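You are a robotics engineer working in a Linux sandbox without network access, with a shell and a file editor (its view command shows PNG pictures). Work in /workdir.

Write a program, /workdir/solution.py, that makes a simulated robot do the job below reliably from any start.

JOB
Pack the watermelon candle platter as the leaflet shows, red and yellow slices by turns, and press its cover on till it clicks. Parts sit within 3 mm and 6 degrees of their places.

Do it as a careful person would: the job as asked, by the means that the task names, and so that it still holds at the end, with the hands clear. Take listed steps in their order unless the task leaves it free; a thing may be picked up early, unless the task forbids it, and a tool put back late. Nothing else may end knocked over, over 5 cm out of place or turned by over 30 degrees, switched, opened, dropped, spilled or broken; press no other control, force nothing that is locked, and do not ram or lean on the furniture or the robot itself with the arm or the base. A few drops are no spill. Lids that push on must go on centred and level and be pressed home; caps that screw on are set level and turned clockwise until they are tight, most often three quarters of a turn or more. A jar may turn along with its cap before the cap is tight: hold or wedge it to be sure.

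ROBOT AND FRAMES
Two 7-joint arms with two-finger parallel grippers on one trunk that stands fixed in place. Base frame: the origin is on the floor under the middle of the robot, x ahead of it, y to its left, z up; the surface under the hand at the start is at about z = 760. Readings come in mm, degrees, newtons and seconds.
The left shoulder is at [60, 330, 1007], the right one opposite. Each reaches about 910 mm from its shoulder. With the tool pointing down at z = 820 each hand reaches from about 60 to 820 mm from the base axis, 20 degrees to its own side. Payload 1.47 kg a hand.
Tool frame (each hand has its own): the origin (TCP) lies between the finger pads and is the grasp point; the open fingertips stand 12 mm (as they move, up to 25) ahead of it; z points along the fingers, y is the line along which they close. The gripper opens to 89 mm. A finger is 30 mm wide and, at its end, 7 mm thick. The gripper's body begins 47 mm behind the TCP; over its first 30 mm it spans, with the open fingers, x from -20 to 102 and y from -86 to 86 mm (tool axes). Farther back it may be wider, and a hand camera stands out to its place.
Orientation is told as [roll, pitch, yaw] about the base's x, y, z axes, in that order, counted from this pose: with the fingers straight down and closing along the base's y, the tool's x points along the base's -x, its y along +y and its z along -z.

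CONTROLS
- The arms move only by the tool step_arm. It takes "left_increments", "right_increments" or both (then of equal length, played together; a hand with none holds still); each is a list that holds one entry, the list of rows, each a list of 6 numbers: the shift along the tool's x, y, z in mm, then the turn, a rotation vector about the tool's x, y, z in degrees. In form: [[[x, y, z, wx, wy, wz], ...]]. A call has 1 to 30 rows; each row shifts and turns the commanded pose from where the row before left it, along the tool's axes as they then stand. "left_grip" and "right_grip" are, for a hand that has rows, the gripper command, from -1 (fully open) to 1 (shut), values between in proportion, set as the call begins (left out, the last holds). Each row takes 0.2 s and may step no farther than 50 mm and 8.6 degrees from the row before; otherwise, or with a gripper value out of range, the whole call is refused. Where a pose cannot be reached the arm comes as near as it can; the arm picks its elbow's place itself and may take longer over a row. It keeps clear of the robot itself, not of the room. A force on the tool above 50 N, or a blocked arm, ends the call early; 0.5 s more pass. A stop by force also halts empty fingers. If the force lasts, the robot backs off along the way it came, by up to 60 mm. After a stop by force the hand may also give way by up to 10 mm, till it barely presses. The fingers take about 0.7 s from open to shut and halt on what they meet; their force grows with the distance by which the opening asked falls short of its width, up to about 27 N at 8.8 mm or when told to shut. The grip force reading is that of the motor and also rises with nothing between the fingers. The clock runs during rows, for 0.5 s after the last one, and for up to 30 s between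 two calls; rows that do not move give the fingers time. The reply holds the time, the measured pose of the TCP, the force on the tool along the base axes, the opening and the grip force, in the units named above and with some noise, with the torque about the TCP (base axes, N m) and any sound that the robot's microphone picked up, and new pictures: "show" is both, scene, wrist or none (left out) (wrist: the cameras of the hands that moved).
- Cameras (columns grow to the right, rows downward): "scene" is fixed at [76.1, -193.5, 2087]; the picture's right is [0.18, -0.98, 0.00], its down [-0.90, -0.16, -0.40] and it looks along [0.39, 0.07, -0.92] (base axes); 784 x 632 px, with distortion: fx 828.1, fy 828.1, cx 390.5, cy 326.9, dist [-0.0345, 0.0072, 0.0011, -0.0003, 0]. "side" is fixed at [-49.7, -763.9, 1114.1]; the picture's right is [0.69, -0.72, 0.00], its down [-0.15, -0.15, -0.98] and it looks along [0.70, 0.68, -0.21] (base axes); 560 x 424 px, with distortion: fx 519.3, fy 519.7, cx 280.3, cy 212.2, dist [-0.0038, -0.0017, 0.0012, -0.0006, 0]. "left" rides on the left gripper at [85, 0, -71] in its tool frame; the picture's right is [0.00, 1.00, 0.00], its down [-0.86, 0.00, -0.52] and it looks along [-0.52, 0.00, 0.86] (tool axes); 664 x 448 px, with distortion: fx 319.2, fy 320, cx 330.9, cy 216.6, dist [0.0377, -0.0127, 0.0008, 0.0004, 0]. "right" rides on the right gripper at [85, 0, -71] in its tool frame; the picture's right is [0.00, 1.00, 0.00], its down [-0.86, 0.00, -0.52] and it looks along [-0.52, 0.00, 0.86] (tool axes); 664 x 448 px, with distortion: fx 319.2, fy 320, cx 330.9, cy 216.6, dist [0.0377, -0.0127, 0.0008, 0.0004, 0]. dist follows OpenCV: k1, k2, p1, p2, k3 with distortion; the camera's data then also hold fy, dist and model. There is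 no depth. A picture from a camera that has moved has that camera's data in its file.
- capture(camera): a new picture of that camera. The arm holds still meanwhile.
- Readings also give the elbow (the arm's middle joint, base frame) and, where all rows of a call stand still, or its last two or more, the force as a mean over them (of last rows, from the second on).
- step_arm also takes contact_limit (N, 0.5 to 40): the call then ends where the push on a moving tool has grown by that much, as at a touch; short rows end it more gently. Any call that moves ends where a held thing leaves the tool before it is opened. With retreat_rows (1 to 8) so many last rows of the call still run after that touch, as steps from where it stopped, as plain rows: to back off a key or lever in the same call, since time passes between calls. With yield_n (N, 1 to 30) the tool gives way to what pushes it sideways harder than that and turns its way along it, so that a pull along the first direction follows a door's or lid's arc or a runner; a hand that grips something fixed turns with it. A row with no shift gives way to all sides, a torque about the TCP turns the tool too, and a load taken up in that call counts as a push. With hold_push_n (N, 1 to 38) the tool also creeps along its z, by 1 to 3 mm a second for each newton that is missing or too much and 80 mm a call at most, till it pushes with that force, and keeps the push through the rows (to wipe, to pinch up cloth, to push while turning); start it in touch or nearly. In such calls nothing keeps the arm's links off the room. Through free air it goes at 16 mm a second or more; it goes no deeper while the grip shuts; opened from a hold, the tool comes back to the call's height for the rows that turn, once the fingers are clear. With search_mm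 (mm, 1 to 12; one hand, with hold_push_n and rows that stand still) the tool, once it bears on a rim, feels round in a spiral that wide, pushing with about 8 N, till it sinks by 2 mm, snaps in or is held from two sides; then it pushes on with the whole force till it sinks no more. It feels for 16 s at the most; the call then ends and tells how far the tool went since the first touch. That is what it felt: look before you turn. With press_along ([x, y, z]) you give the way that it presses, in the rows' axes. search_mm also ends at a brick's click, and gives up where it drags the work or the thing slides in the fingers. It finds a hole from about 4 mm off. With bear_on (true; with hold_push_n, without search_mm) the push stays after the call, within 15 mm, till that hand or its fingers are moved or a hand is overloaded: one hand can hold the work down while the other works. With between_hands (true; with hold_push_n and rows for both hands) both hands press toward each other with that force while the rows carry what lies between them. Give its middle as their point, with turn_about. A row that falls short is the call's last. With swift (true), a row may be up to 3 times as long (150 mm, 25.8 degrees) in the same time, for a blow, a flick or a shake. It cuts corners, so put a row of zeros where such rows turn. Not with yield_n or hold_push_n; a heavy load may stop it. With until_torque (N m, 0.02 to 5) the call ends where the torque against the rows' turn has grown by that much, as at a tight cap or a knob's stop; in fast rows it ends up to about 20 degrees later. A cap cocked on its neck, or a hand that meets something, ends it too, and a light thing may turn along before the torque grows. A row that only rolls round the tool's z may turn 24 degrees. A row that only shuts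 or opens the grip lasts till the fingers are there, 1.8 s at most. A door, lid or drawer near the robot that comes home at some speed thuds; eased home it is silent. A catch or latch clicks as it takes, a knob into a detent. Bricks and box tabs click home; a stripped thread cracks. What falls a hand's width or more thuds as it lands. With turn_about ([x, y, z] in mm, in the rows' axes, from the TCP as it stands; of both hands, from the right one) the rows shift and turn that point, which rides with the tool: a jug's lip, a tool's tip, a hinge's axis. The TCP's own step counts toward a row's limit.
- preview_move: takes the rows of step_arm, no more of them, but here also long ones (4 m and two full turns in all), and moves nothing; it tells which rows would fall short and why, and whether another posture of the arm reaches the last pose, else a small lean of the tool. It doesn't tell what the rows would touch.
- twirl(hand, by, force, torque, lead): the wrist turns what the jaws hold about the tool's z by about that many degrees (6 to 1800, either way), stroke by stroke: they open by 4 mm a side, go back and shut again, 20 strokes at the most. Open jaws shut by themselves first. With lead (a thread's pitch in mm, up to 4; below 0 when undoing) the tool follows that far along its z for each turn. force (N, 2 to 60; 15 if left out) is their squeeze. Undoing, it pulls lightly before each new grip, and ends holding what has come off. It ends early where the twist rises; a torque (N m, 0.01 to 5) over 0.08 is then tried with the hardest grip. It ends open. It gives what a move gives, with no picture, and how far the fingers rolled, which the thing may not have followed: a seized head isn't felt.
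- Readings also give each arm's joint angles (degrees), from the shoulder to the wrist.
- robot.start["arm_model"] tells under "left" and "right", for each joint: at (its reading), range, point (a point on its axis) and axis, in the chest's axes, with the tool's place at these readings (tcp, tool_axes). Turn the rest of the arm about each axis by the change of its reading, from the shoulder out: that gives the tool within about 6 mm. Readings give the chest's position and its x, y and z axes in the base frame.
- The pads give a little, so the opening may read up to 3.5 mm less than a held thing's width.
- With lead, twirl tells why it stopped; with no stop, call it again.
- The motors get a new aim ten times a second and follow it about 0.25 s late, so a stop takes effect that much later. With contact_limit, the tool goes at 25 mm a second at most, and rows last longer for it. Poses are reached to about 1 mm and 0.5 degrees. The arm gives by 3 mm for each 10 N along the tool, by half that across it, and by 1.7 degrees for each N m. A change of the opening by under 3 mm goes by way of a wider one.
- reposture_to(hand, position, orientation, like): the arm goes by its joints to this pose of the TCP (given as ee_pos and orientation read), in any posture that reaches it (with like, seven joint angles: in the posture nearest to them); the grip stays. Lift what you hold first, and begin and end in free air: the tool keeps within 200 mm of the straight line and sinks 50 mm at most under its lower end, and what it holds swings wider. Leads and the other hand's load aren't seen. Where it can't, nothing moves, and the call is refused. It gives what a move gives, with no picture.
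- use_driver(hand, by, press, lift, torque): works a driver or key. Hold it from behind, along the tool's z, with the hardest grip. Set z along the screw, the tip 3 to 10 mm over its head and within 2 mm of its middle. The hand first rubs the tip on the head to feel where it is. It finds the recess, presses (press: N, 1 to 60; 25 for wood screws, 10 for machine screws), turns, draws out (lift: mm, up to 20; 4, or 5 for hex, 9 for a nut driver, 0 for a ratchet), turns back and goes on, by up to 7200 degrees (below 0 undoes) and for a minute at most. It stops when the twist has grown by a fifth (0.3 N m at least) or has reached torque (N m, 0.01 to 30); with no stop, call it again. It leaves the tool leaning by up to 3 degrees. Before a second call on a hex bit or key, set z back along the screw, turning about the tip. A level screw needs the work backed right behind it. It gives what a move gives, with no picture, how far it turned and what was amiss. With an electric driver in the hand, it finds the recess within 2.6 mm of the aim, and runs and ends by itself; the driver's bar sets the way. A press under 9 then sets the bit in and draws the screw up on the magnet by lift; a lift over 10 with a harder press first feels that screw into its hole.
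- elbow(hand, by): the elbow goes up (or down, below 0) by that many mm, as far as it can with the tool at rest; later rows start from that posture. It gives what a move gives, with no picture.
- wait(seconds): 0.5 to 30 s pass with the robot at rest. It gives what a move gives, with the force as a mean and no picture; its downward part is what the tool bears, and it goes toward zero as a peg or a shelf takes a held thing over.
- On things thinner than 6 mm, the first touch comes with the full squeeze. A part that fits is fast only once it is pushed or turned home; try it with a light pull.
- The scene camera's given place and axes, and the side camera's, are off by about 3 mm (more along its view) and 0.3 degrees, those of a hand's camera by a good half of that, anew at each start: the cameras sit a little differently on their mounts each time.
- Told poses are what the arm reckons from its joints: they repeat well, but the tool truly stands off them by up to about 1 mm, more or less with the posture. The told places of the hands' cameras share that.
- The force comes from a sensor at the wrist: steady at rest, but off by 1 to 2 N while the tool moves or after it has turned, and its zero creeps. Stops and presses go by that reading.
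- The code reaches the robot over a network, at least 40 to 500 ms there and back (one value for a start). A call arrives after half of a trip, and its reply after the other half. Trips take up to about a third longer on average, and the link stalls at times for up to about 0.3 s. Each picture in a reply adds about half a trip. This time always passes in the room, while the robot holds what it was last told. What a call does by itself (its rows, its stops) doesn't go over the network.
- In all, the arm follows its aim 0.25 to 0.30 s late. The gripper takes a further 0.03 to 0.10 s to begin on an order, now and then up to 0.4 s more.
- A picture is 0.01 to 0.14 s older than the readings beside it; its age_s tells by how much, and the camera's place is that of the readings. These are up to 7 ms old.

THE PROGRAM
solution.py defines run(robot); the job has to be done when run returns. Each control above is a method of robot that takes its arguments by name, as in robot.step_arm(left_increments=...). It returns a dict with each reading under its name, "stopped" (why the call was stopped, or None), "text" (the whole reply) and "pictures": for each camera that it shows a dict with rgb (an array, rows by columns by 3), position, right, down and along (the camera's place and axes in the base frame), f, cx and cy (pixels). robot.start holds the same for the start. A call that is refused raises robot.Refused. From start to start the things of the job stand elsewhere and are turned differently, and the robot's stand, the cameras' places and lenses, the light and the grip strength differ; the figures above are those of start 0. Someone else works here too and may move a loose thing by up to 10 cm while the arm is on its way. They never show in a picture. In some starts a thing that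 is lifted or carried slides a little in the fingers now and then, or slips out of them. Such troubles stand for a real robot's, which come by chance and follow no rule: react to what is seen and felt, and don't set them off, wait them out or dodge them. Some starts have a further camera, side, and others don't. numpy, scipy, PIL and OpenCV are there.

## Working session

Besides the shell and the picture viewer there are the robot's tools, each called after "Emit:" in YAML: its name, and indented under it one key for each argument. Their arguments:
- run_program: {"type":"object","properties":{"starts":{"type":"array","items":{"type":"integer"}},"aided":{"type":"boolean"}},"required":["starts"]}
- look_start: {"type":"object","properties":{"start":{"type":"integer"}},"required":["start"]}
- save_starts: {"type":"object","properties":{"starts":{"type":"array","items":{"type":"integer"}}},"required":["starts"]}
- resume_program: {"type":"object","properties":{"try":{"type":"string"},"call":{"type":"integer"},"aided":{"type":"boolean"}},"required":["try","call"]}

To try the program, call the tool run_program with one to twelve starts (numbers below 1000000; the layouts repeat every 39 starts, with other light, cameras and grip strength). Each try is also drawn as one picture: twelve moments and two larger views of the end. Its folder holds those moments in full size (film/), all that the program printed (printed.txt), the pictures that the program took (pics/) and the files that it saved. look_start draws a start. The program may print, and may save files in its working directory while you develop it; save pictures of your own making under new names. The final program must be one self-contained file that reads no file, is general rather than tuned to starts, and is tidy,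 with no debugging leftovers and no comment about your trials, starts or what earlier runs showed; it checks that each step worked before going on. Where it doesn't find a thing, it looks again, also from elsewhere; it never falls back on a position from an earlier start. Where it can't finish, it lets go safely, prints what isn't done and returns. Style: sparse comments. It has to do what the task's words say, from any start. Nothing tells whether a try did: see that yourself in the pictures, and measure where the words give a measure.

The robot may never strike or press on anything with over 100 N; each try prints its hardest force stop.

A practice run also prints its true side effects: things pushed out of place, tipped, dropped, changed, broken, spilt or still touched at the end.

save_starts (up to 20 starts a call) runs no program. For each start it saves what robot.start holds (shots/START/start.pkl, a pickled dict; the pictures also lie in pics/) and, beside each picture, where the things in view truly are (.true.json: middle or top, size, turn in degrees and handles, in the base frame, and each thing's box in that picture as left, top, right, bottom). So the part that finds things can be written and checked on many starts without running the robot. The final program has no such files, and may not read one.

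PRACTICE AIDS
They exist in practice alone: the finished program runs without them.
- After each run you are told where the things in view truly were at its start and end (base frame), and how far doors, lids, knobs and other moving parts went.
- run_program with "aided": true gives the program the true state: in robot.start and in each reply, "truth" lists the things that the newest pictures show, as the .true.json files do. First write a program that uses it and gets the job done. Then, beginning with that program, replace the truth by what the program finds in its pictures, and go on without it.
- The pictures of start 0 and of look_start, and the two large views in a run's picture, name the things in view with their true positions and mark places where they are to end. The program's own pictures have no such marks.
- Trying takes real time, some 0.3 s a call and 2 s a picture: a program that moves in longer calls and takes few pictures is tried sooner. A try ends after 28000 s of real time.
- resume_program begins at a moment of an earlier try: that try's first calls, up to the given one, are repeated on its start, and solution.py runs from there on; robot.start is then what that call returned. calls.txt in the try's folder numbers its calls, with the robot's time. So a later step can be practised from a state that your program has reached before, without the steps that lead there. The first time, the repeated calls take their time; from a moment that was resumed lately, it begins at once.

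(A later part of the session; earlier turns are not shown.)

View /workdir/v/a.png

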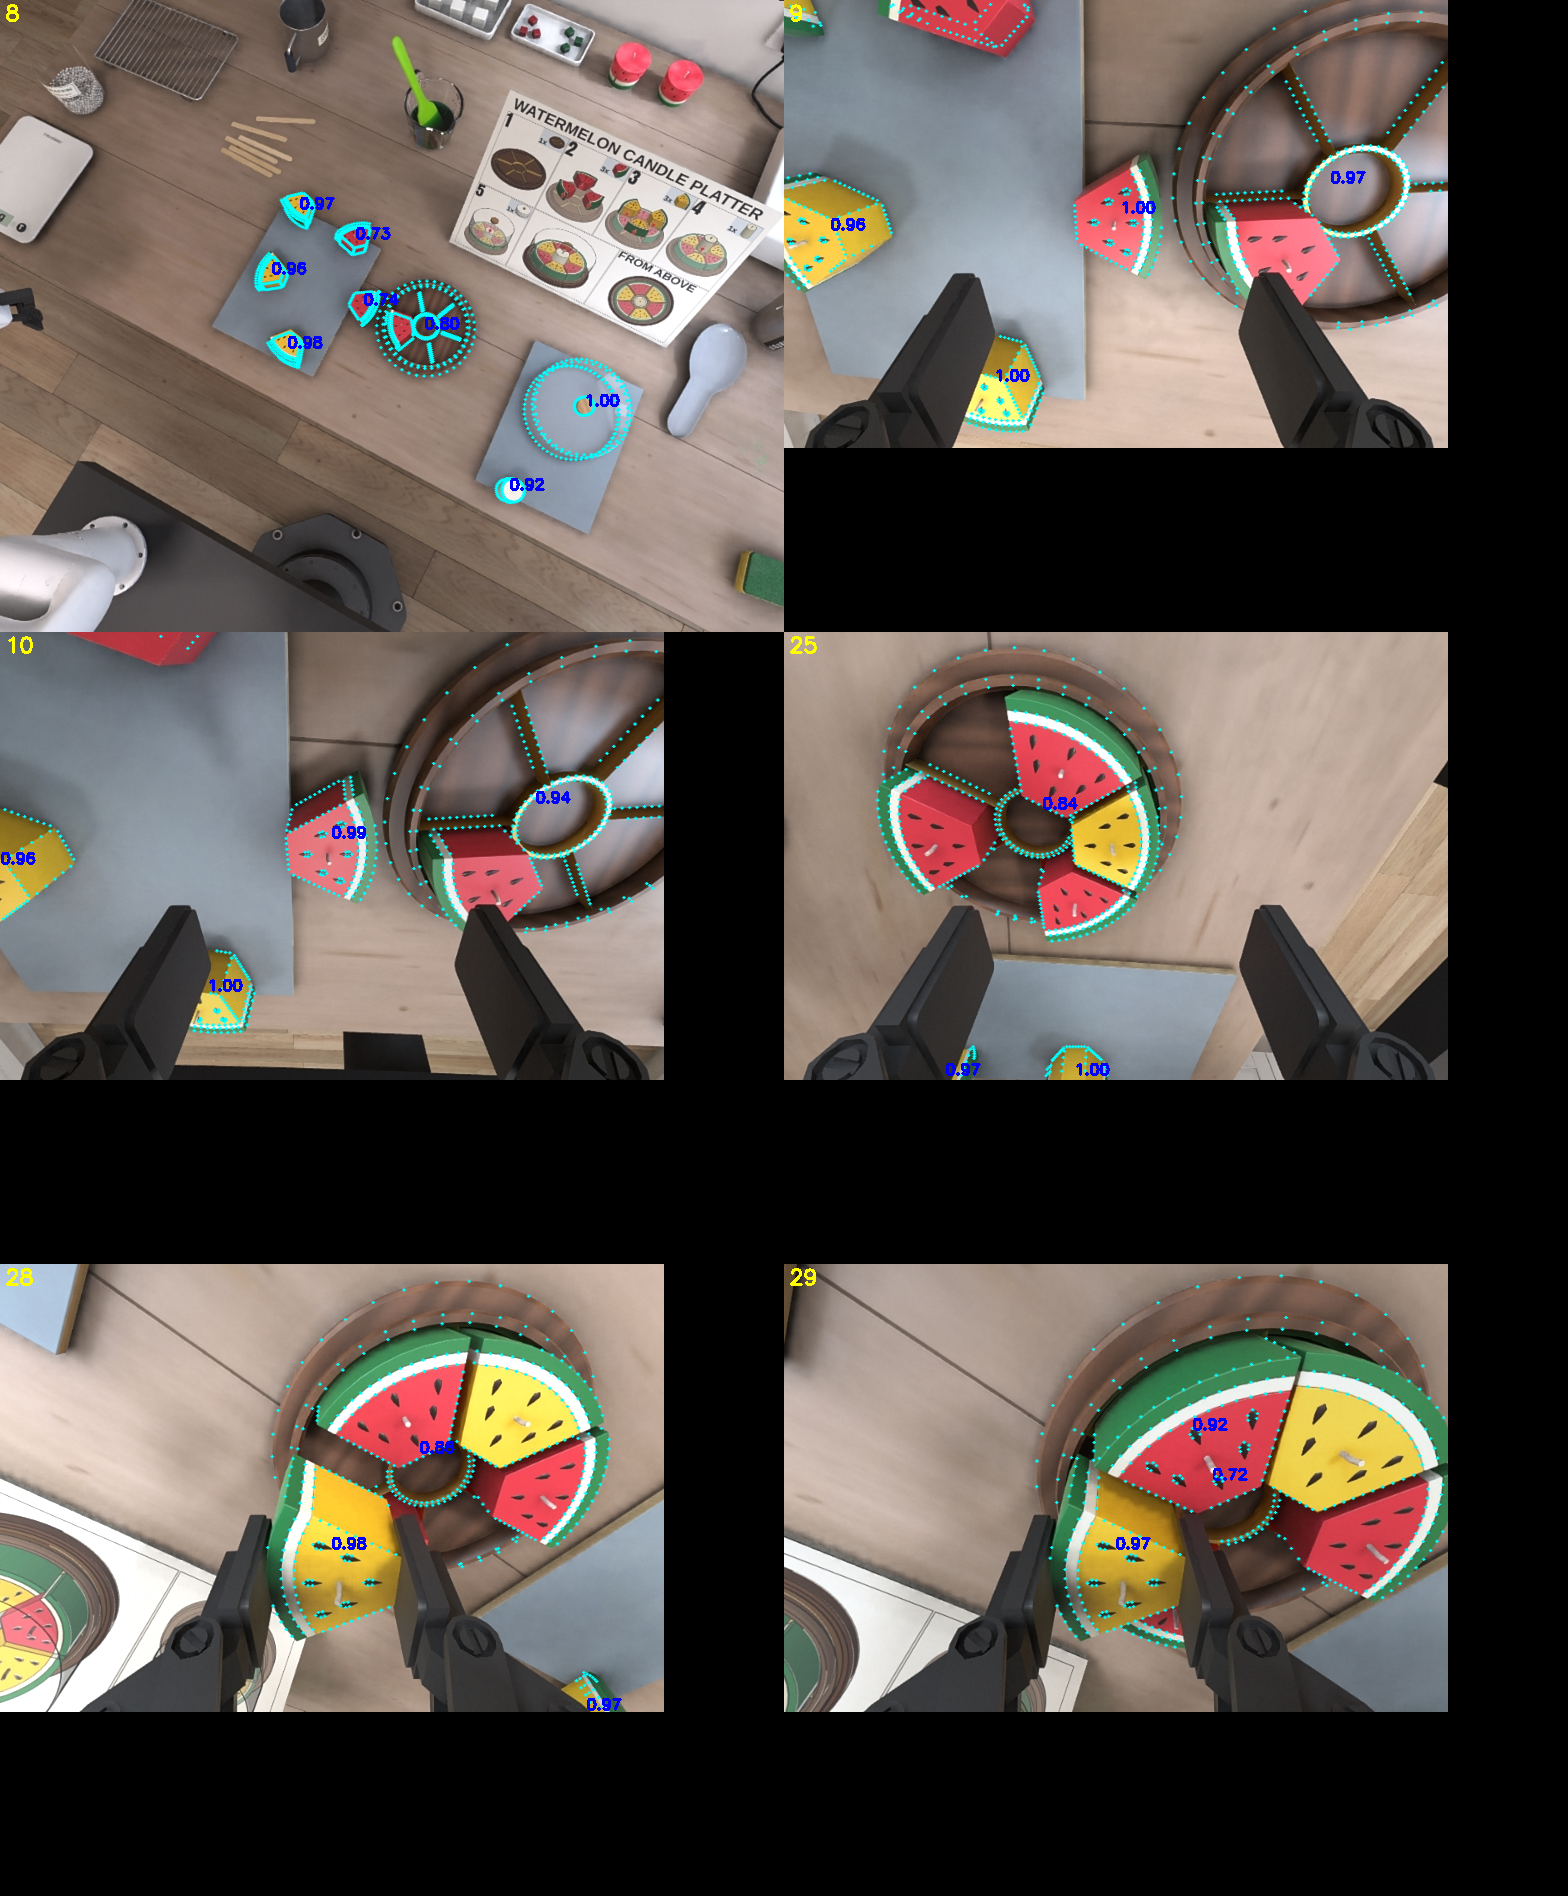

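```bash
cd /workdir && wc -l src/*.py && cat src/p2.py
```

```text
   78 src/dev.py
  827 src/p1.py
  197 src/p2.py
  463 src/p3.py
   19 src/x1.py
 1584 total
# Moving

class Setback(Exception):
    """A step did not work out; the job goes on from a fresh look."""


def clearance(points, things, floor):
    return min([points[:, 2].min() - floor] + [thing.distance(points).min() for thing in things])


def line(start, goal, pace):
    shift, angle = (goal - start)[:3, 3], turn_vector(goal[:3, :3] @ start[:3, :3].T)
    count = int(max(np.linalg.norm(shift) / pace, np.linalg.norm(angle) / min(pace, 8.2))) + 1
    return [turned(shifted(start, k * shift), turn(k * angle)) for k in np.arange(1, count + 1) / count]


class Arm:
    UPPER_ARM, FOREARM, WRIST_OFFSET, WRIST_RADIUS, HAND, REACH = 298.0, 351.0, 76.0, 75.0, 247.0, 640.0

    def __init__(self, robot, side):
        self.robot, self.side = robot, side
        start, model = robot.start, robot.start["arm_model"][side]
        self.shoulder = start["chest position"] + np.array(model["point"][0]) @ start["chest axes"]
        self.spin_sense = -np.sign(np.dot(model["axis"][-1], model["tool_axes"][2]))
        self.elbow_up = [float(angle) for angle in model["at"][:-1]]
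        self.camera, self.camera_score = frame(CAMERA_PLACE, CAMERA_AXES), 0.5
        self.load = None
        self.parked = False
        self.failures = []
        self.heard_snap = False
        self.read(start)
        self.aim = self.tool
        self.calibrate(start["pictures"][side])

    def read(self, reply):
        axes = Rotation.from_euler("xyz", reply[self.side + "_orientation"], degrees=True).as_matrix()
        self.tool = frame(reply[self.side + "_ee_pos"], axes @ DOWN)
        self.opening = reply[self.side + "_width"]
        self.push = reply[self.side + "_force"][2]
        self.bend, self.spin = reply[self.side + "_joint angles"][-2:] * np.array([1, self.spin_sense])
        self.heard_snap |= "snap" in reply["text"]
        self.reply = reply

    def calibrate(self, picture):
        if self.opening > FULL_OPENING - 1 and self.camera_score < 0.9:
            offset, score = camera_offset(picture, self.opening)
            if score > self.camera_score:
                self.camera, self.camera_score = frame(CAMERA_PLACE + offset, CAMERA_AXES), score

    def look(self):
        if self.side not in self.reply.get("pictures", ()):
            self.play([], show="wrist")
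        picture = self.reply["pictures"][self.side]
        self.calibrate(picture)
        fingers = [(inverse(self.tool), solid) for solid in finger_solids(self.opening)]
        return View(picture, self.tool @ self.camera, fingers)

    def held(self):
        """The load, whose pose is kept in the tool's frame, as it stands in the base frame."""
        return self.load.at(self.tool @ self.load.pose)

    def wrist(self, tool):
        along = tool[:3, 2]
        back = self.shoulder - tool[:3, 3]
        return tool[:3, 3] - self.HAND * along + self.WRIST_OFFSET * unit(back - (back @ along) * along)

    def room(self, tool, points, things, floor):
        """How far these points of the hand, and the wrist, stay clear of the things and the floor."""
        return min(clearance(apply(tool, points), things, floor),
                   clearance(self.wrist(tool)[None], things, floor) - self.WRIST_RADIUS)

    def posture(self, tool):
        """With the elbow up: the wrist's distance from the shoulder, the hand's spin and its bend."""
        back = self.shoulder - self.wrist(tool)
        stretch = np.linalg.norm(back)
        cosine = (stretch ** 2 + self.FOREARM ** 2 - self.UPPER_ARM ** 2) / (2 * self.FOREARM * stretch)
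        rise = np.arccos(min(cosine, 1)) + np.radians(13)
        forearm = -(np.cos(rise) * unit(back) + np.sin(rise) * unit(Z - back * back[2] / stretch ** 2)) @ tool[:3, :3]
        return stretch, heading(forearm), angle_between(forearm, Z)

    def effort(self, tool):
        stretch, spin, bend = self.posture(tool)
        from_other_arm = np.linalg.norm(apply(tool, -self.HAND * Z) - self.shoulder * [1, -1, 1])
        lean = angle_between(tool[:3, 2], -Z)
        cramped = 150 + 2.7 * lean
        if not (cramped < stretch < self.REACH and abs(spin) < 160 and bend > 15 and from_other_arm > 300):
            return np.inf
        limits = (ramp(stretch, cramped + 80, cramped) + ramp(stretch, 610, self.REACH)
                  + ramp(abs(spin), 125, 160) + ramp(bend, 35, 15))
        failures = sum(not differ(tool, pose, 60, 12) for pose in self.failures)
        return 12 * failures + limits + lean / 30 + (abs(spin) + max(stretch, 400)) / 1000

    def within_reach(self, tool):
        inward = unit((self.shoulder - tool[:3, 3]) * [1, 1, 0])
        return shifted(tool, 1.1 * max(self.posture(tool)[0] - self.REACH - 3, 0) * inward)

    def path(self, goals, pace):
        return [pose for a, b in zip([self.aim] + goals, goals) for pose in line(a, b, pace)]

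    def rows(self, poses):
        steps = [inverse(a) @ b for a, b in zip([self.aim] + poses, poses)]
        return [np.r_[step[:3, 3], turn_vector(step[:3, :3])].tolist() for step in steps]

    def play(self, rows, opening=None, show="none", **options):
        rows = rows + [[0.0] * 6] * (2 if show != "none" else not rows)
        if opening is not None:
            options[self.side + "_grip"] = 1 - 2 * min(opening / FULL_OPENING, 1)
        while rows:
            options[self.side + "_increments"], rows = [rows[:30]], rows[30:]
            self.read(self.robot.step_arm(show="none" if rows else show, **options))
            if self.reply["stopped"]:
                break
        if self.load and self.opening < self.load.width - 6:
            name, self.load, self.aim = self.load.name, None, self.tool
            raise Setback(f"the {name} slipped out of the fingers")

    def follow(self, poses, **options):
        """Goes through the poses; False if something stopped the arm."""
        self.play(self.rows(poses), **options)
        # The motors get the commanded pose rounded, so a reading only corrects the aim in part.
        shift = np.clip((poses[-1] - self.tool)[:3, 3], -0.7, 0.7)
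        angle = np.clip(turn_vector(poses[-1][:3, :3] @ self.tool[:3, :3].T), -0.35, 0.35)
        self.aim = turned(shifted(self.tool, 0.65 * shift), turn(0.65 * angle))
        return not self.reply["stopped"]

    def go(self, *goals, pace=20.0, **options):
        return self.follow(self.path(list(goals), pace), **options)

    def set_opening(self, opening):
        self.play([], opening)

    def attitude(self, tool, spin):
        """The tool's lean from upright and its yaw, which runs on over the wrist's whole range."""
        lean = swing(-Z, tool[:3, 2])
        near = heading(tool[:3, 3] - self.shoulder) + spin
        return np.r_[turn_vector(lean), near + wrap(heading(tool[:3, 0] @ lean) - near)]

    def route(self, goal, things):
        """Up, across at the least height that clears everything, and down."""
        pace, floor = (28.0, TABLE + 48) if self.load else (45.0, TABLE + 100)
        points = np.vstack([hand_points(self.opening)] + ([self.load.corners()] if self.load else []))
        first, last = self.attitude(self.aim, self.spin), self.attitude(goal, self.posture(goal)[1])
        angle = np.linalg.norm((last - first)[:3]) + abs(last[3] - first[3])
        count = int(max(np.linalg.norm((goal - self.tool)[:3, 3]) / pace, angle / 8)) + 2
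        axes = [turn(a[:3]) @ turn((a[3] + 180) * Z) @ DOWN for a in np.linspace(first, last, count)]
        for height in np.arange(floor, floor + 300, 10):
            ends = [np.r_[pose[:2, 3], max(pose[2, 3], height)] for pose in (self.aim, goal)]
            across = [frame(*pair) for pair in zip(np.linspace(*ends, count), axes)]
            if all(self.room(pose, points, things, floor) > 12 for pose in across):
                break
        return self.path([self.within_reach(pose) for pose in across + [goal]], pace + 1)

    def can_follow(self, poses):
        rows = self.rows(poses[::-(len(poses) // 30 + 1)][::-1])
        return "every row is in reach" in self.robot.preview_move(**{self.side + "_increments": [rows]})["text"]

    def travel(self, goal, things, **options):
        self.parked = False
        remedies = [self.raise_elbow] + [partial(self.reposture, pose) for pose in (goal, self.home(0), goal)]
        while not (self.can_follow(self.route(goal, things)) and (self.bend > 0 or not remedies)):
            if not remedies:
                self.give_up(goal)
            remedies.pop(0)()
        poses = self.route(goal, things)
        if not self.follow(poses, **options):
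            self.give_up(goal, "was stopped on its way")
        if differ(self.tool, poses[-1], 12, 4):
            self.give_up(goal)

    def give_up(self, goal, why="cannot get where it was sent"):
        self.failures.append(goal)
        raise Setback(f"the {self.side} hand {why}")

    def raise_elbow(self):
        self.read(self.robot.elbow(hand=self.side, by=200))

    def reposture(self, goal):
        """Goes by the joints to a pose high over the goal, with the elbow up, if there is a way."""
        start, end = (self.within_reach(shifted(pose, max(TABLE + 240 - pose[2, 3], 0) * Z))
                      for pose in (self.tool, goal))
        self.go(start)
        angles = Rotation.from_matrix(end[:3, :3] @ DOWN).as_euler("xyz", degrees=True).tolist()
        like = self.elbow_up + [float(self.spin_sense * self.posture(goal)[1])]
        with suppress(self.robot.Refused):
            if self.tool[2, 3] > TABLE + 200:
                self.read(self.robot.reposture_to(hand=self.side, position=end[:3, 3].tolist(),
                                                  orientation=angles, like=like))
        self.aim = self.tool

    def home(self, spin):
        away = np.array([250, 190 * np.sign(self.shoulder[1]), 20])
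        return frame(self.shoulder + away, turn((heading(away) + spin + 180) * Z) @ DOWN)

    def park(self, things):
        if not self.parked:
            self.travel(self.home(np.clip(self.spin, -90, 90)), things)
            self.parked = True
```

```bash
cd /workdir && cat src/p3.py
```

```text
# The job

Stance = namedtuple("Stance", "cost tool opening")
Move = namedtuple("Move", "cost part arm hold pick slot")
STAGING_COST, BLOCKED_COST = 20.0, 100.0
ENTRY = 13.0
SEARCH_PLACES = [(650, 120), (600, 350), (380, 300), (400, 50), (380, -250), (600, -350), (650, -120)]


class Job:
    def __init__(self, robot):
        self.robot = robot
        self.arms = [Arm(robot, side) for side in ("left", "right")]
        self.kinds = [Slice(RED), Slice(YELLOW), Candle(), Cover()]
        self.platter = Platter()
        self.loose = []
        self.overview = None
        self.on_table = []
        self.taken_from = self.lost_at = None

    # What is known

    def closed(self):
        return any(arm.heard_snap for arm in self.arms)

    def things(self, but=None):
        fixed = [] if self.platter.pose is None else [self.platter] + self.platter.contents()
        return fixed + [part for part in self.loose if part is not but]

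    def left_to_pack(self, kind):
        if isinstance(kind, Cover):
            return int(not self.closed())
        return kind.count - sum(part.name == kind.name for part in self.platter.packed.values())

    def due(self):
        return next((kind for kind in self.kinds if self.left_to_pack(kind)), self.kinds[-1])

    def loose_of(self, kind):
        return [part for part in self.loose if part.name == kind.name]

    def unseen(self, kind):
        held = sum(arm.load.name == kind.name for arm in self.arms if arm.load)
        return self.left_to_pack(kind) - len(self.loose_of(kind)) - held

    def free_slots(self, kind):
        packed = self.platter.packed
        if not isinstance(kind, Slice):
            return [] if kind.name in packed else [kind.name]
        bays = {slot: part for slot, part in packed.items() if isinstance(part, Slice)}
        return [slot for slot in range(6) if slot not in bays
                and all(((slot - other) % 2 == 0) == (part.colour == kind.colour) for other, part in bays.items())]

    # Looking

    def observe(self, view):
        """Brings all that is known up to date with a picture."""
        held = [arm.held() for arm in self.arms if arm.load]
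        platter_seen = self.observe_platter(view, self.loose + held)
        for part in list(self.loose):
            others = self.things(but=part) + held
            if view.sees(part, others, 0.6):
                seen = part.track(view, others)
                if not seen:
                    self.loose.remove(part)
                    self.lost_at = part.pose[:2, 3]
                else:
                    part.update(seen, view)
        if not held:
            for kind in self.kinds:
                if self.unseen(kind) > 0 and (view is self.overview or kind is self.due()):
                    found = sorted(kind.find(view, self.things()), key=lambda part: -part.score)
                    self.loose += found[:self.unseen(kind)]
        veiled = platter_seen and any(isinstance(part, Cover) and apart(part.pose, self.platter.pose) < 150
                                      for part in self.loose + held)
        if platter_seen and view.is_close(self.platter.pose) and not veiled and not self.closed():
            self.check_packing(view, held)

    def observe_platter(self, view, others):
        platter, seen = self.platter, None
        platter.score = 0.0
        if platter.pose is not None:
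            if not view.sees(platter, others, 0.35):
                return False
            seen = platter.track(view, others)
        seen = seen or platter.find(view, others)
        if seen:
            platter.update(seen, view)
        elif view is self.overview:
            platter.pose = None
        return bool(seen)

    def seated(self, view, kind, slot, others, least):
        """A part of this kind, in the platter's frame, if one is seen to sit level in this slot."""
        seat = self.platter.pose @ kind.seat(slot)
        level = refine(view, kind, seat, [2, 2, 0.1, 0.05, 0.05, kind.spread[-1]], 3, others, share=0.4)
        if level.score < least or differ(seat, level.right_way_up(view, others).pose, 2.9, 4.5):
            return None
        free = level.track(view, others)
        if free and free.score > level.score + 0.1 and differ(level.pose, free.pose, 5.5, 7):
            return None
        return level.at(inverse(self.platter.pose) @ level.pose, level.score)

    def check_packing(self, view, held):
        """Counts as packed just those parts that are seen to sit in their places."""
        packed = self.platter.packed
        for slot in list(packed):
            was = packed.pop(slot)
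            part, others = was.at(self.platter.pose @ was.pose), self.things() + held
            now = self.seated(view, part, slot, others, 0.35) if view.sees(part, others, 0.42) else was
            if now:
                packed[slot] = now
            else:
                self.loose += filter(None, [part.track(view, others)])
        for kind in self.kinds[:-1]:
            for slot in self.free_slots(kind):
                seat = self.platter.pose @ kind.seat(slot)
                part = next((part for part in self.loose_of(kind) if apart(part.pose, seat) < 8), None)
                if self.left_to_pack(kind) and slot in self.free_slots(kind):
                    now = self.seated(view, kind, slot, self.things(but=part) + held, 0.55 if part else 0.8)
                    if now:
                        packed[slot] = now
                        self.loose = [other for other in self.loose if other is not part]

    def look(self, arm):
        view = arm.look()
        if arm.load:
            self.check_load(arm, view)
        self.observe(view)

    def check_load(self, arm, view):
        """Measures how the load sits in the fingers."""
        part, axes, others = arm.held(), arm.tool[:3, :3], self.things()

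        def fit(pose, play):
            return refine(view, part, pose, [6, 1, 6, 0.5, play, 1], 2, others, None, axes, axes, share=0.4)

        def swung(angles):
            pads = apply(arm.tool, 15 * Z)
            return [turned(part.pose, turn(angle * axes[:, 1]), pads) for angle in angles]

        seen = fit(part.pose, 0.3)
        fits = [fit(pose, 4) for pose in swung((0, -4, 4))]
        if not best_of(fits, 0.9):
            fits += [fit(pose, 4) for pose in search(view, part, swung(range(-40, 41, 5)), 16, 1, others, axes.T[::2])[:4]]
        seen = best_of(fits, seen.score + 0.025) or seen
        if seen.score < 0.7:
            seen = best_of(filter(None, [seen.track(view, others)]), seen.score + 0.1) or seen
        if seen.score < part.least_score:
            raise Setback(f"the {part.name} does not sit in the fingers as it should")
        arm.load = seen.at(inverse(arm.tool) @ seen.pose, seen.score)

    def lacking(self):
        return self.platter.pose is None or self.unseen(self.due()) > 0

    def survey(self):
        """Looks over the table from above, and then with each hand for what is still missing."""
        for arm in self.arms:
            arm.park(self.things())
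        picture = self.robot.capture(camera="scene")["pictures"]["scene"]
        axes = Rotation.from_matrix(np.transpose([picture[key] for key in ("right", "down", "along")])).as_matrix()
        self.overview = View(picture, frame(picture["position"], axes))
        self.observe(self.overview)
        likely = [self.lost_at, None if self.platter.pose is None else self.platter.pose[:2, 3]]
        for place in [place for place in likely if place is not None] + SEARCH_PLACES:
            if self.lacking():
                self.look_at(np.r_[place, TABLE + 20])

    def look_at(self, place):
        views = []
        for arm, yaw, lean in itertools.product(self.arms, range(0, 360, 30), (10, 30)):
            axes = turn(yaw * Z) @ DOWN @ turn(lean * Y)
            tool = frame(place - axes @ (CAMERA_PLACE + 230 * CAMERA_AXES[:, 2] + 30 * X), axes)
            views.append((arm.effort(tool) + arm.parked + (30 - lean) / 20, arm, tool))
        cost, arm, tool = min(views, key=lambda view: view[0])
        if cost < np.inf:
            self.travel(arm, tool, show="wrist")
            self.look(arm)

    # Planning

    def stances(self, part, holds, things, gaps=(0,), slack=(0,)):
        """For each arm and hold that works on a part at its pose, the best way to stand there."""
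        floor = min(TABLE + BOARD, max(part.corners()[:, 2].min(), TABLE) + 2)
        shapes = [(gap, hand_points(part.width + gap)) for gap in gaps]
        found = {}
        for arm, (index, hold) in itertools.product(self.arms, enumerate(holds)):
            options = []
            for twist, angle in itertools.product(part.twists, slack):
                tool = part.pose @ twist @ hold
                tool = turned(tool, turn(angle * tool[:3, 0]), part.pose[:3, 3])
                options.append((arm.effort(shifted(tool, 30 * Z)) + abs(angle) + 0.3 * index / len(holds), tool))
            for cost, tool in sorted(options, key=lambda option: option[0]):
                if cost < np.inf and (arm, index) not in found:
                    for gap, points in shapes:
                        if arm.room(tool, points, things, floor) > -0.3:
                            found[arm, index] = Stance(cost + (gap < gaps[0]) / 2, tool, part.width + gap)
                            break
        return found

    def puts(self, kind, slot):
        fixed = [self.platter] + self.platter.contents()
        return self.stances(kind.at(self.platter.pose @ kind.seat(slot)), kind.holds, fixed)

    def picks(self, part, holds, slack=(0,)):
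        return self.stances(part, holds, self.things(but=part), (14, 7), slack)

    def moves(self, part, puts):
        """For each slot, the cheapest way straight there, else the way to a free spot for a new grip."""
        picks, found = self.picks(part, part.holds), {}
        for slot in self.free_slots(part):
            direct = [Move(pick.cost + puts[slot][arm, index].cost, part, arm, part.holds[index], pick, slot)
                      for (arm, index), pick in picks.items() if (arm, index) in puts[slot]]
            found[slot] = min(direct, key=lambda move: move.cost, default=None)
        detour = None if all(found.values()) else self.staging(part)
        return {slot: move or detour for slot, move in found.items()}

    def staging(self, part):
        moves = [Move(BLOCKED_COST, part, None, None, None, None)]
        for slack in ([0], [-8, 8, -16, 16]):
            for (arm, index), pick in self.picks(part, part.spare_holds, slack).items():
                hold = part.spare_holds[index]
                moves += [Move(STAGING_COST + pick.cost + cost, part, arm, hold, pick, None)
                          for cost, _, _ in part.landings(hold)]
            if len(moves) > 1:
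                break
        return min(moves, key=lambda move: move.cost)

    def plan(self):
        """The next move; slices are shared out among the bays so that all of them go in with least effort."""
        due = self.due()
        parts = [part for part in self.loose if type(part) is type(due)]
        puts = {slot: self.puts(due, slot) for slot in {slot for part in parts for slot in self.free_slots(part)}}
        choices = [self.moves(part, puts) for part in parts]

        def by_turns(slots):
            return (all(slot in choice for slot, choice in zip(slots, choices))
                    and (len(slots) == 1 or len({(slot + part.colour) % 2 for slot, part in zip(slots, parts)}) == 1))

        ways = [[choice[slot] for slot, choice in zip(slots, choices)]
                for slots in itertools.permutations(puts, len(parts)) if by_turns(slots)]
        way = min(ways, key=lambda moves: sum(move.cost for move in moves))
        move = min((move for move in way if move.part.name == due.name), key=self.urgency)
        return move if move.arm else self.make_room(move.part)

    def urgency(self, move):
        return move.cost + (apart(move.arm.tool, move.part.pose) / 100 if move.arm else 0)

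    def make_room(self, part):
        for other in sorted(self.loose, key=lambda other: apart(other.pose, part.pose)):
            move = self.staging(other)
            if move.arm and other.distance(part.pose[:3, 3]) < 50:
                return move
        raise Setback(f"no hand can get at the {part.name}")

    def free_spots(self, radius):
        """Level, empty places among the things of the job, where the table is known to be."""
        view = self.overview
        places, plan, framed = view.from_above(np.dstack([view.rg, view.gb, view.light / 4]), TABLE + 4)
        plan = cv2.blur(plan, (3, 3))
        disc = cv2.getStructuringElement(cv2.MORPH_ELLIPSE, (2 * int((radius + 12) / 3) + 1,) * 2)
        even = framed & (cv2.morphologyEx(plan, cv2.MORPH_GRADIENT, disc).max(-1) < 0.1)
        hull = cv2.convexHull(np.array(self.on_table, np.float32))
        spots = []
        for place in places[::2, ::2][even[::2, ::2]]:
            if (cv2.pointPolygonTest(hull, place[:2], False) >= 0
                    and all(np.linalg.norm(place - spot) > 45 for spot in spots)
                    and all(thing.distance(place + 10 * Z) > radius + 28 for thing in self.things())):
                spots.append(place)
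        return spots

    # Handling

    def travel(self, arm, goal, **options):
        for other in self.arms:
            if other is not arm:
                other.park(self.things())
        arm.travel(goal, self.things(), **options)

    def pick_up(self, move):
        """Looks twice on the way down and grips; False if the part is not where the plan took it to be."""
        arm, part = move.arm, move.part
        planned = part.pose
        stance = inverse(planned) @ move.pick.tool
        self.travel(arm, move.pick.tool @ frame(-60 * Z), opening=FULL_OPENING, show="wrist")
        self.look(arm)
        if part not in self.loose or differ(planned, part.pose, 20, 6):
            return False
        planned = part.pose
        arm.go(planned @ stance @ frame(-28 * Z), pace=8, opening=move.pick.opening, show="wrist")
        self.look(arm)
        if part not in self.loose or differ(planned, part.pose, 6, 6):
            self.withdraw(arm)
            return False
        goal = part.pose @ stance
        if arm.go(goal @ frame(-24 * Z), goal @ frame(-4 * Z), pace=5, contact_limit=5):
            arm.go(goal, pace=3, contact_limit=5)
        if differ(arm.tool, goal, 3, 3):
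            arm.give_up(goal, f"met something beside the {part.name}")
        arm.set_opening(part.width - 10)
        if not -3 < arm.opening - part.width < 5:
            arm.give_up(goal, f"did not close squarely on the {part.name}")
        self.loose.remove(part)
        self.taken_from = goal
        inside = max((inverse(arm.tool) @ part.pose @ twist for twist in part.twists),
                     key=lambda pose: np.trace(pose @ move.hold))
        arm.load = part.at(shifted(inside, -inside[1, 3] * Y))
        arm.go(shifted(arm.aim, 22 * Z), pace=6)
        return True

    def release(self, arm):
        part, arm.load = arm.held(), None
        self.loose.append(part)
        if arm.push > 5:
            arm.go(shifted(arm.aim, min(0.2 * arm.push, 6) * Z))
        arm.set_opening(part.width + 8)
        self.withdraw(arm)
        self.look(arm)

    def withdraw(self, arm):
        arm.go(arm.within_reach(shifted(arm.aim, 22 * Z - 8 * arm.tool[:3, 2])), pace=8)
        arm.go(arm.within_reach(shifted(arm.aim, 12 * Z - 25 * arm.tool[:3, 2])), opening=FULL_OPENING, show="wrist")

    def places_for(self, arm):
        """Tool poses that put the load on a free spot, with the pose in which it comes to rest; the best first."""
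        load, things = arm.load, self.things()
        hold, points = inverse(load.pose), hand_points(load.width + 8)
        spots = self.free_spots(max(load.radius, 35))
        options = [(STAGING_COST, self.taken_from, self.taken_from @ load.pose)]
        for spot, yaw, (cost, pose, rest) in itertools.product(spots, range(0, 360, 30), load.landings(hold)):
            place = frame([*spot[:2], TABLE + BOARD], turn(yaw * Z))
            tool = place @ pose @ hold
            cost += arm.effort(tool) + apart(place, arm.tool) / 200
            if cost < np.inf and arm.room(shifted(tool, -BOARD * Z), points, things, TABLE - BOARD) > 8:
                options.append((cost, tool, place @ rest))
        return sorted(options, key=lambda option: option[0])

    def set_down(self, arm):
        """Puts the load on a free spot, as nearly upright as it will go and turned to suit its next move."""
        load, rated = arm.load, []
        puts = {slot: self.puts(load, slot) for slot in self.free_slots(load) if self.platter.pose is not None}
        for cost, tool, rest in self.places_for(arm)[:40]:
            later = min(move.cost for move in self.moves(load.at(rest), puts).values()) if puts else 0
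            rated.append((cost + later, tool))
            if later < STAGING_COST:
                break
        if not rated:
            raise Setback(f"there is no free spot for the {load.name}")
        self.travel(arm, shifted(min(rated, key=lambda option: option[0])[1], 25 * Z))
        self.put_down(arm)

    def put_down(self, arm):
        goal = shifted(arm.aim, (TABLE - 6 - arm.held().corners()[:, 2].min()) * Z)
        if arm.go(goal, pace=2, contact_limit=4) and differ(arm.tool, goal, 12, 8):
            arm.give_up(goal)
        self.release(arm)

    def insert(self, arm, slot):
        name, hover = arm.load.name, arm.load.hover
        seat = min((arm.load.seat(slot) @ twist for twist in arm.load.twists),
                   key=lambda seat: arm.effort(self.platter.pose @ shifted(seat, 30 * Z) @ inverse(arm.load.pose)))
        # Between two others a slice goes down a little far out, where the gap is wider.
        hemmed_in = isinstance(arm.load, Slice) and {(slot + 1) % 6, (slot - 1) % 6} & set(self.platter.packed)
        out = 6.0 if hemmed_in else 0.0

        def aim(x, y, z):
            return self.platter.pose @ seat @ frame([x, y, z]) @ inverse(arm.load.pose)

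        def height():
            return (arm.tool - aim(0, 0, 0))[2, 3]

        def room(y):
            return clearance(apply(aim(0, y, 0), hand_points(arm.opening)), self.things(), TABLE)

        def look():
            """Checks that the part can still go in, and gives the sidestep that leaves the fingers most room."""
            self.look(arm)
            if not self.platter.score:
                raise Setback("the platter is not where it was")
            if self.due().name != name or slot not in self.free_slots(arm.load):
                raise Setback("the platter is not packed as it was")
            side = max(np.linspace(-2, 2, 17), key=lambda y: min(room(y), 1) - abs(y) / 5)
            if room(np.clip(side, -0.7, 0.7)) < -1:
                raise Setback(f"the {name} has shifted too far in the fingers")
            return side

        for _ in range(4):
            self.travel(arm, aim(out, 0, hover), show="wrist")
            side = look()
            if not differ(arm.tool, aim(out, 0, hover), 15, 10):
                break
        arm.go(aim(out, 0, hover - 10), pace=6)
        if arm.go(aim(out, 0, hover - 14), aim(out, side, ENTRY + 1.5), pace=5, contact_limit=5):
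            arm.go(aim(0, side, ENTRY), pace=2, show="wrist")
        for tries, (x, y) in enumerate([(0, 0), (0, 0), (0.8, 0), (-0.8, 0), (0, 1.3), (0, -1.3)]):
            side = y + look()
            low = np.clip(side, -0.7, 0.7)
            arm.go(aim(x, side, height() - 0.5), aim(x, side, ENTRY - 2), aim(x, low, 6), aim(x, low, -0.8),
                   pace=1.8, contact_limit=4)
            if self.press_home(arm, height()) if isinstance(arm.load, Cover) else height() < (5 if tries else 2.5):
                self.release(arm)
                return
            arm.go(shifted(arm.aim, max(ENTRY + 2 - height(), 4) * Z), pace=4, show="wrist")
        raise Setback(f"the {name} did not go into its place")

    def press_home(self, arm, height):
        if not arm.heard_snap and height < 7:
            arm.go(shifted(arm.aim, -12 * Z), pace=1, contact_limit=20)
        return arm.heard_snap

    def advance(self):
        if self.lacking():
            self.survey()
        if self.platter.pose is None or not self.loose_of(self.due()):
            raise Setback(f"the {'platter' if self.platter.pose is None else self.due().name} is nowhere to be seen")
        self.on_table += [thing.pose[:2, 3] for thing in self.things()]
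        move = self.plan()
        if self.pick_up(move):
            if move.slot is None:
                self.look(move.arm)
                self.set_down(move.arm)
            else:
                self.insert(move.arm, move.slot)

    def free_hands(self):
        for arm in self.arms:
            for _ in range(3):
                if arm.load:
                    self.attempt(self.set_down, arm)
            if arm.load:
                self.put_down(arm)
            if arm.opening < FULL_OPENING - 2:
                self.lost_at = arm.tool[:2, 3]
                arm.set_opening(arm.opening + 6)
                self.withdraw(arm)

    def recover(self):
        self.free_hands()
        self.survey()

    def attempt(self, step, *arguments):
        try:
            step(*arguments)
        except (Setback, self.robot.Refused) as setback:
            print(f"Setback: {setback}")
            return False
        return True

    def run(self):
        upset, setbacks_in_a_row = False, 0
        for _ in range(60):
            upset = (upset and not self.attempt(self.recover)) or not self.attempt(self.advance)
            setbacks_in_a_row = setbacks_in_a_row + 1 if upset else 0
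            if self.closed() or setbacks_in_a_row == 8:
                break
        self.attempt(self.free_hands)
        for arm in self.arms:
            self.attempt(arm.park, self.things())
        undone = [f"{self.left_to_pack(kind)} x {kind.name}" for kind in self.kinds if self.left_to_pack(kind)]
        print("Not done: " + ", ".join(undone) if undone else "The platter is packed and its cover has clicked on.")


def run(robot):
    Job(robot).run()
```

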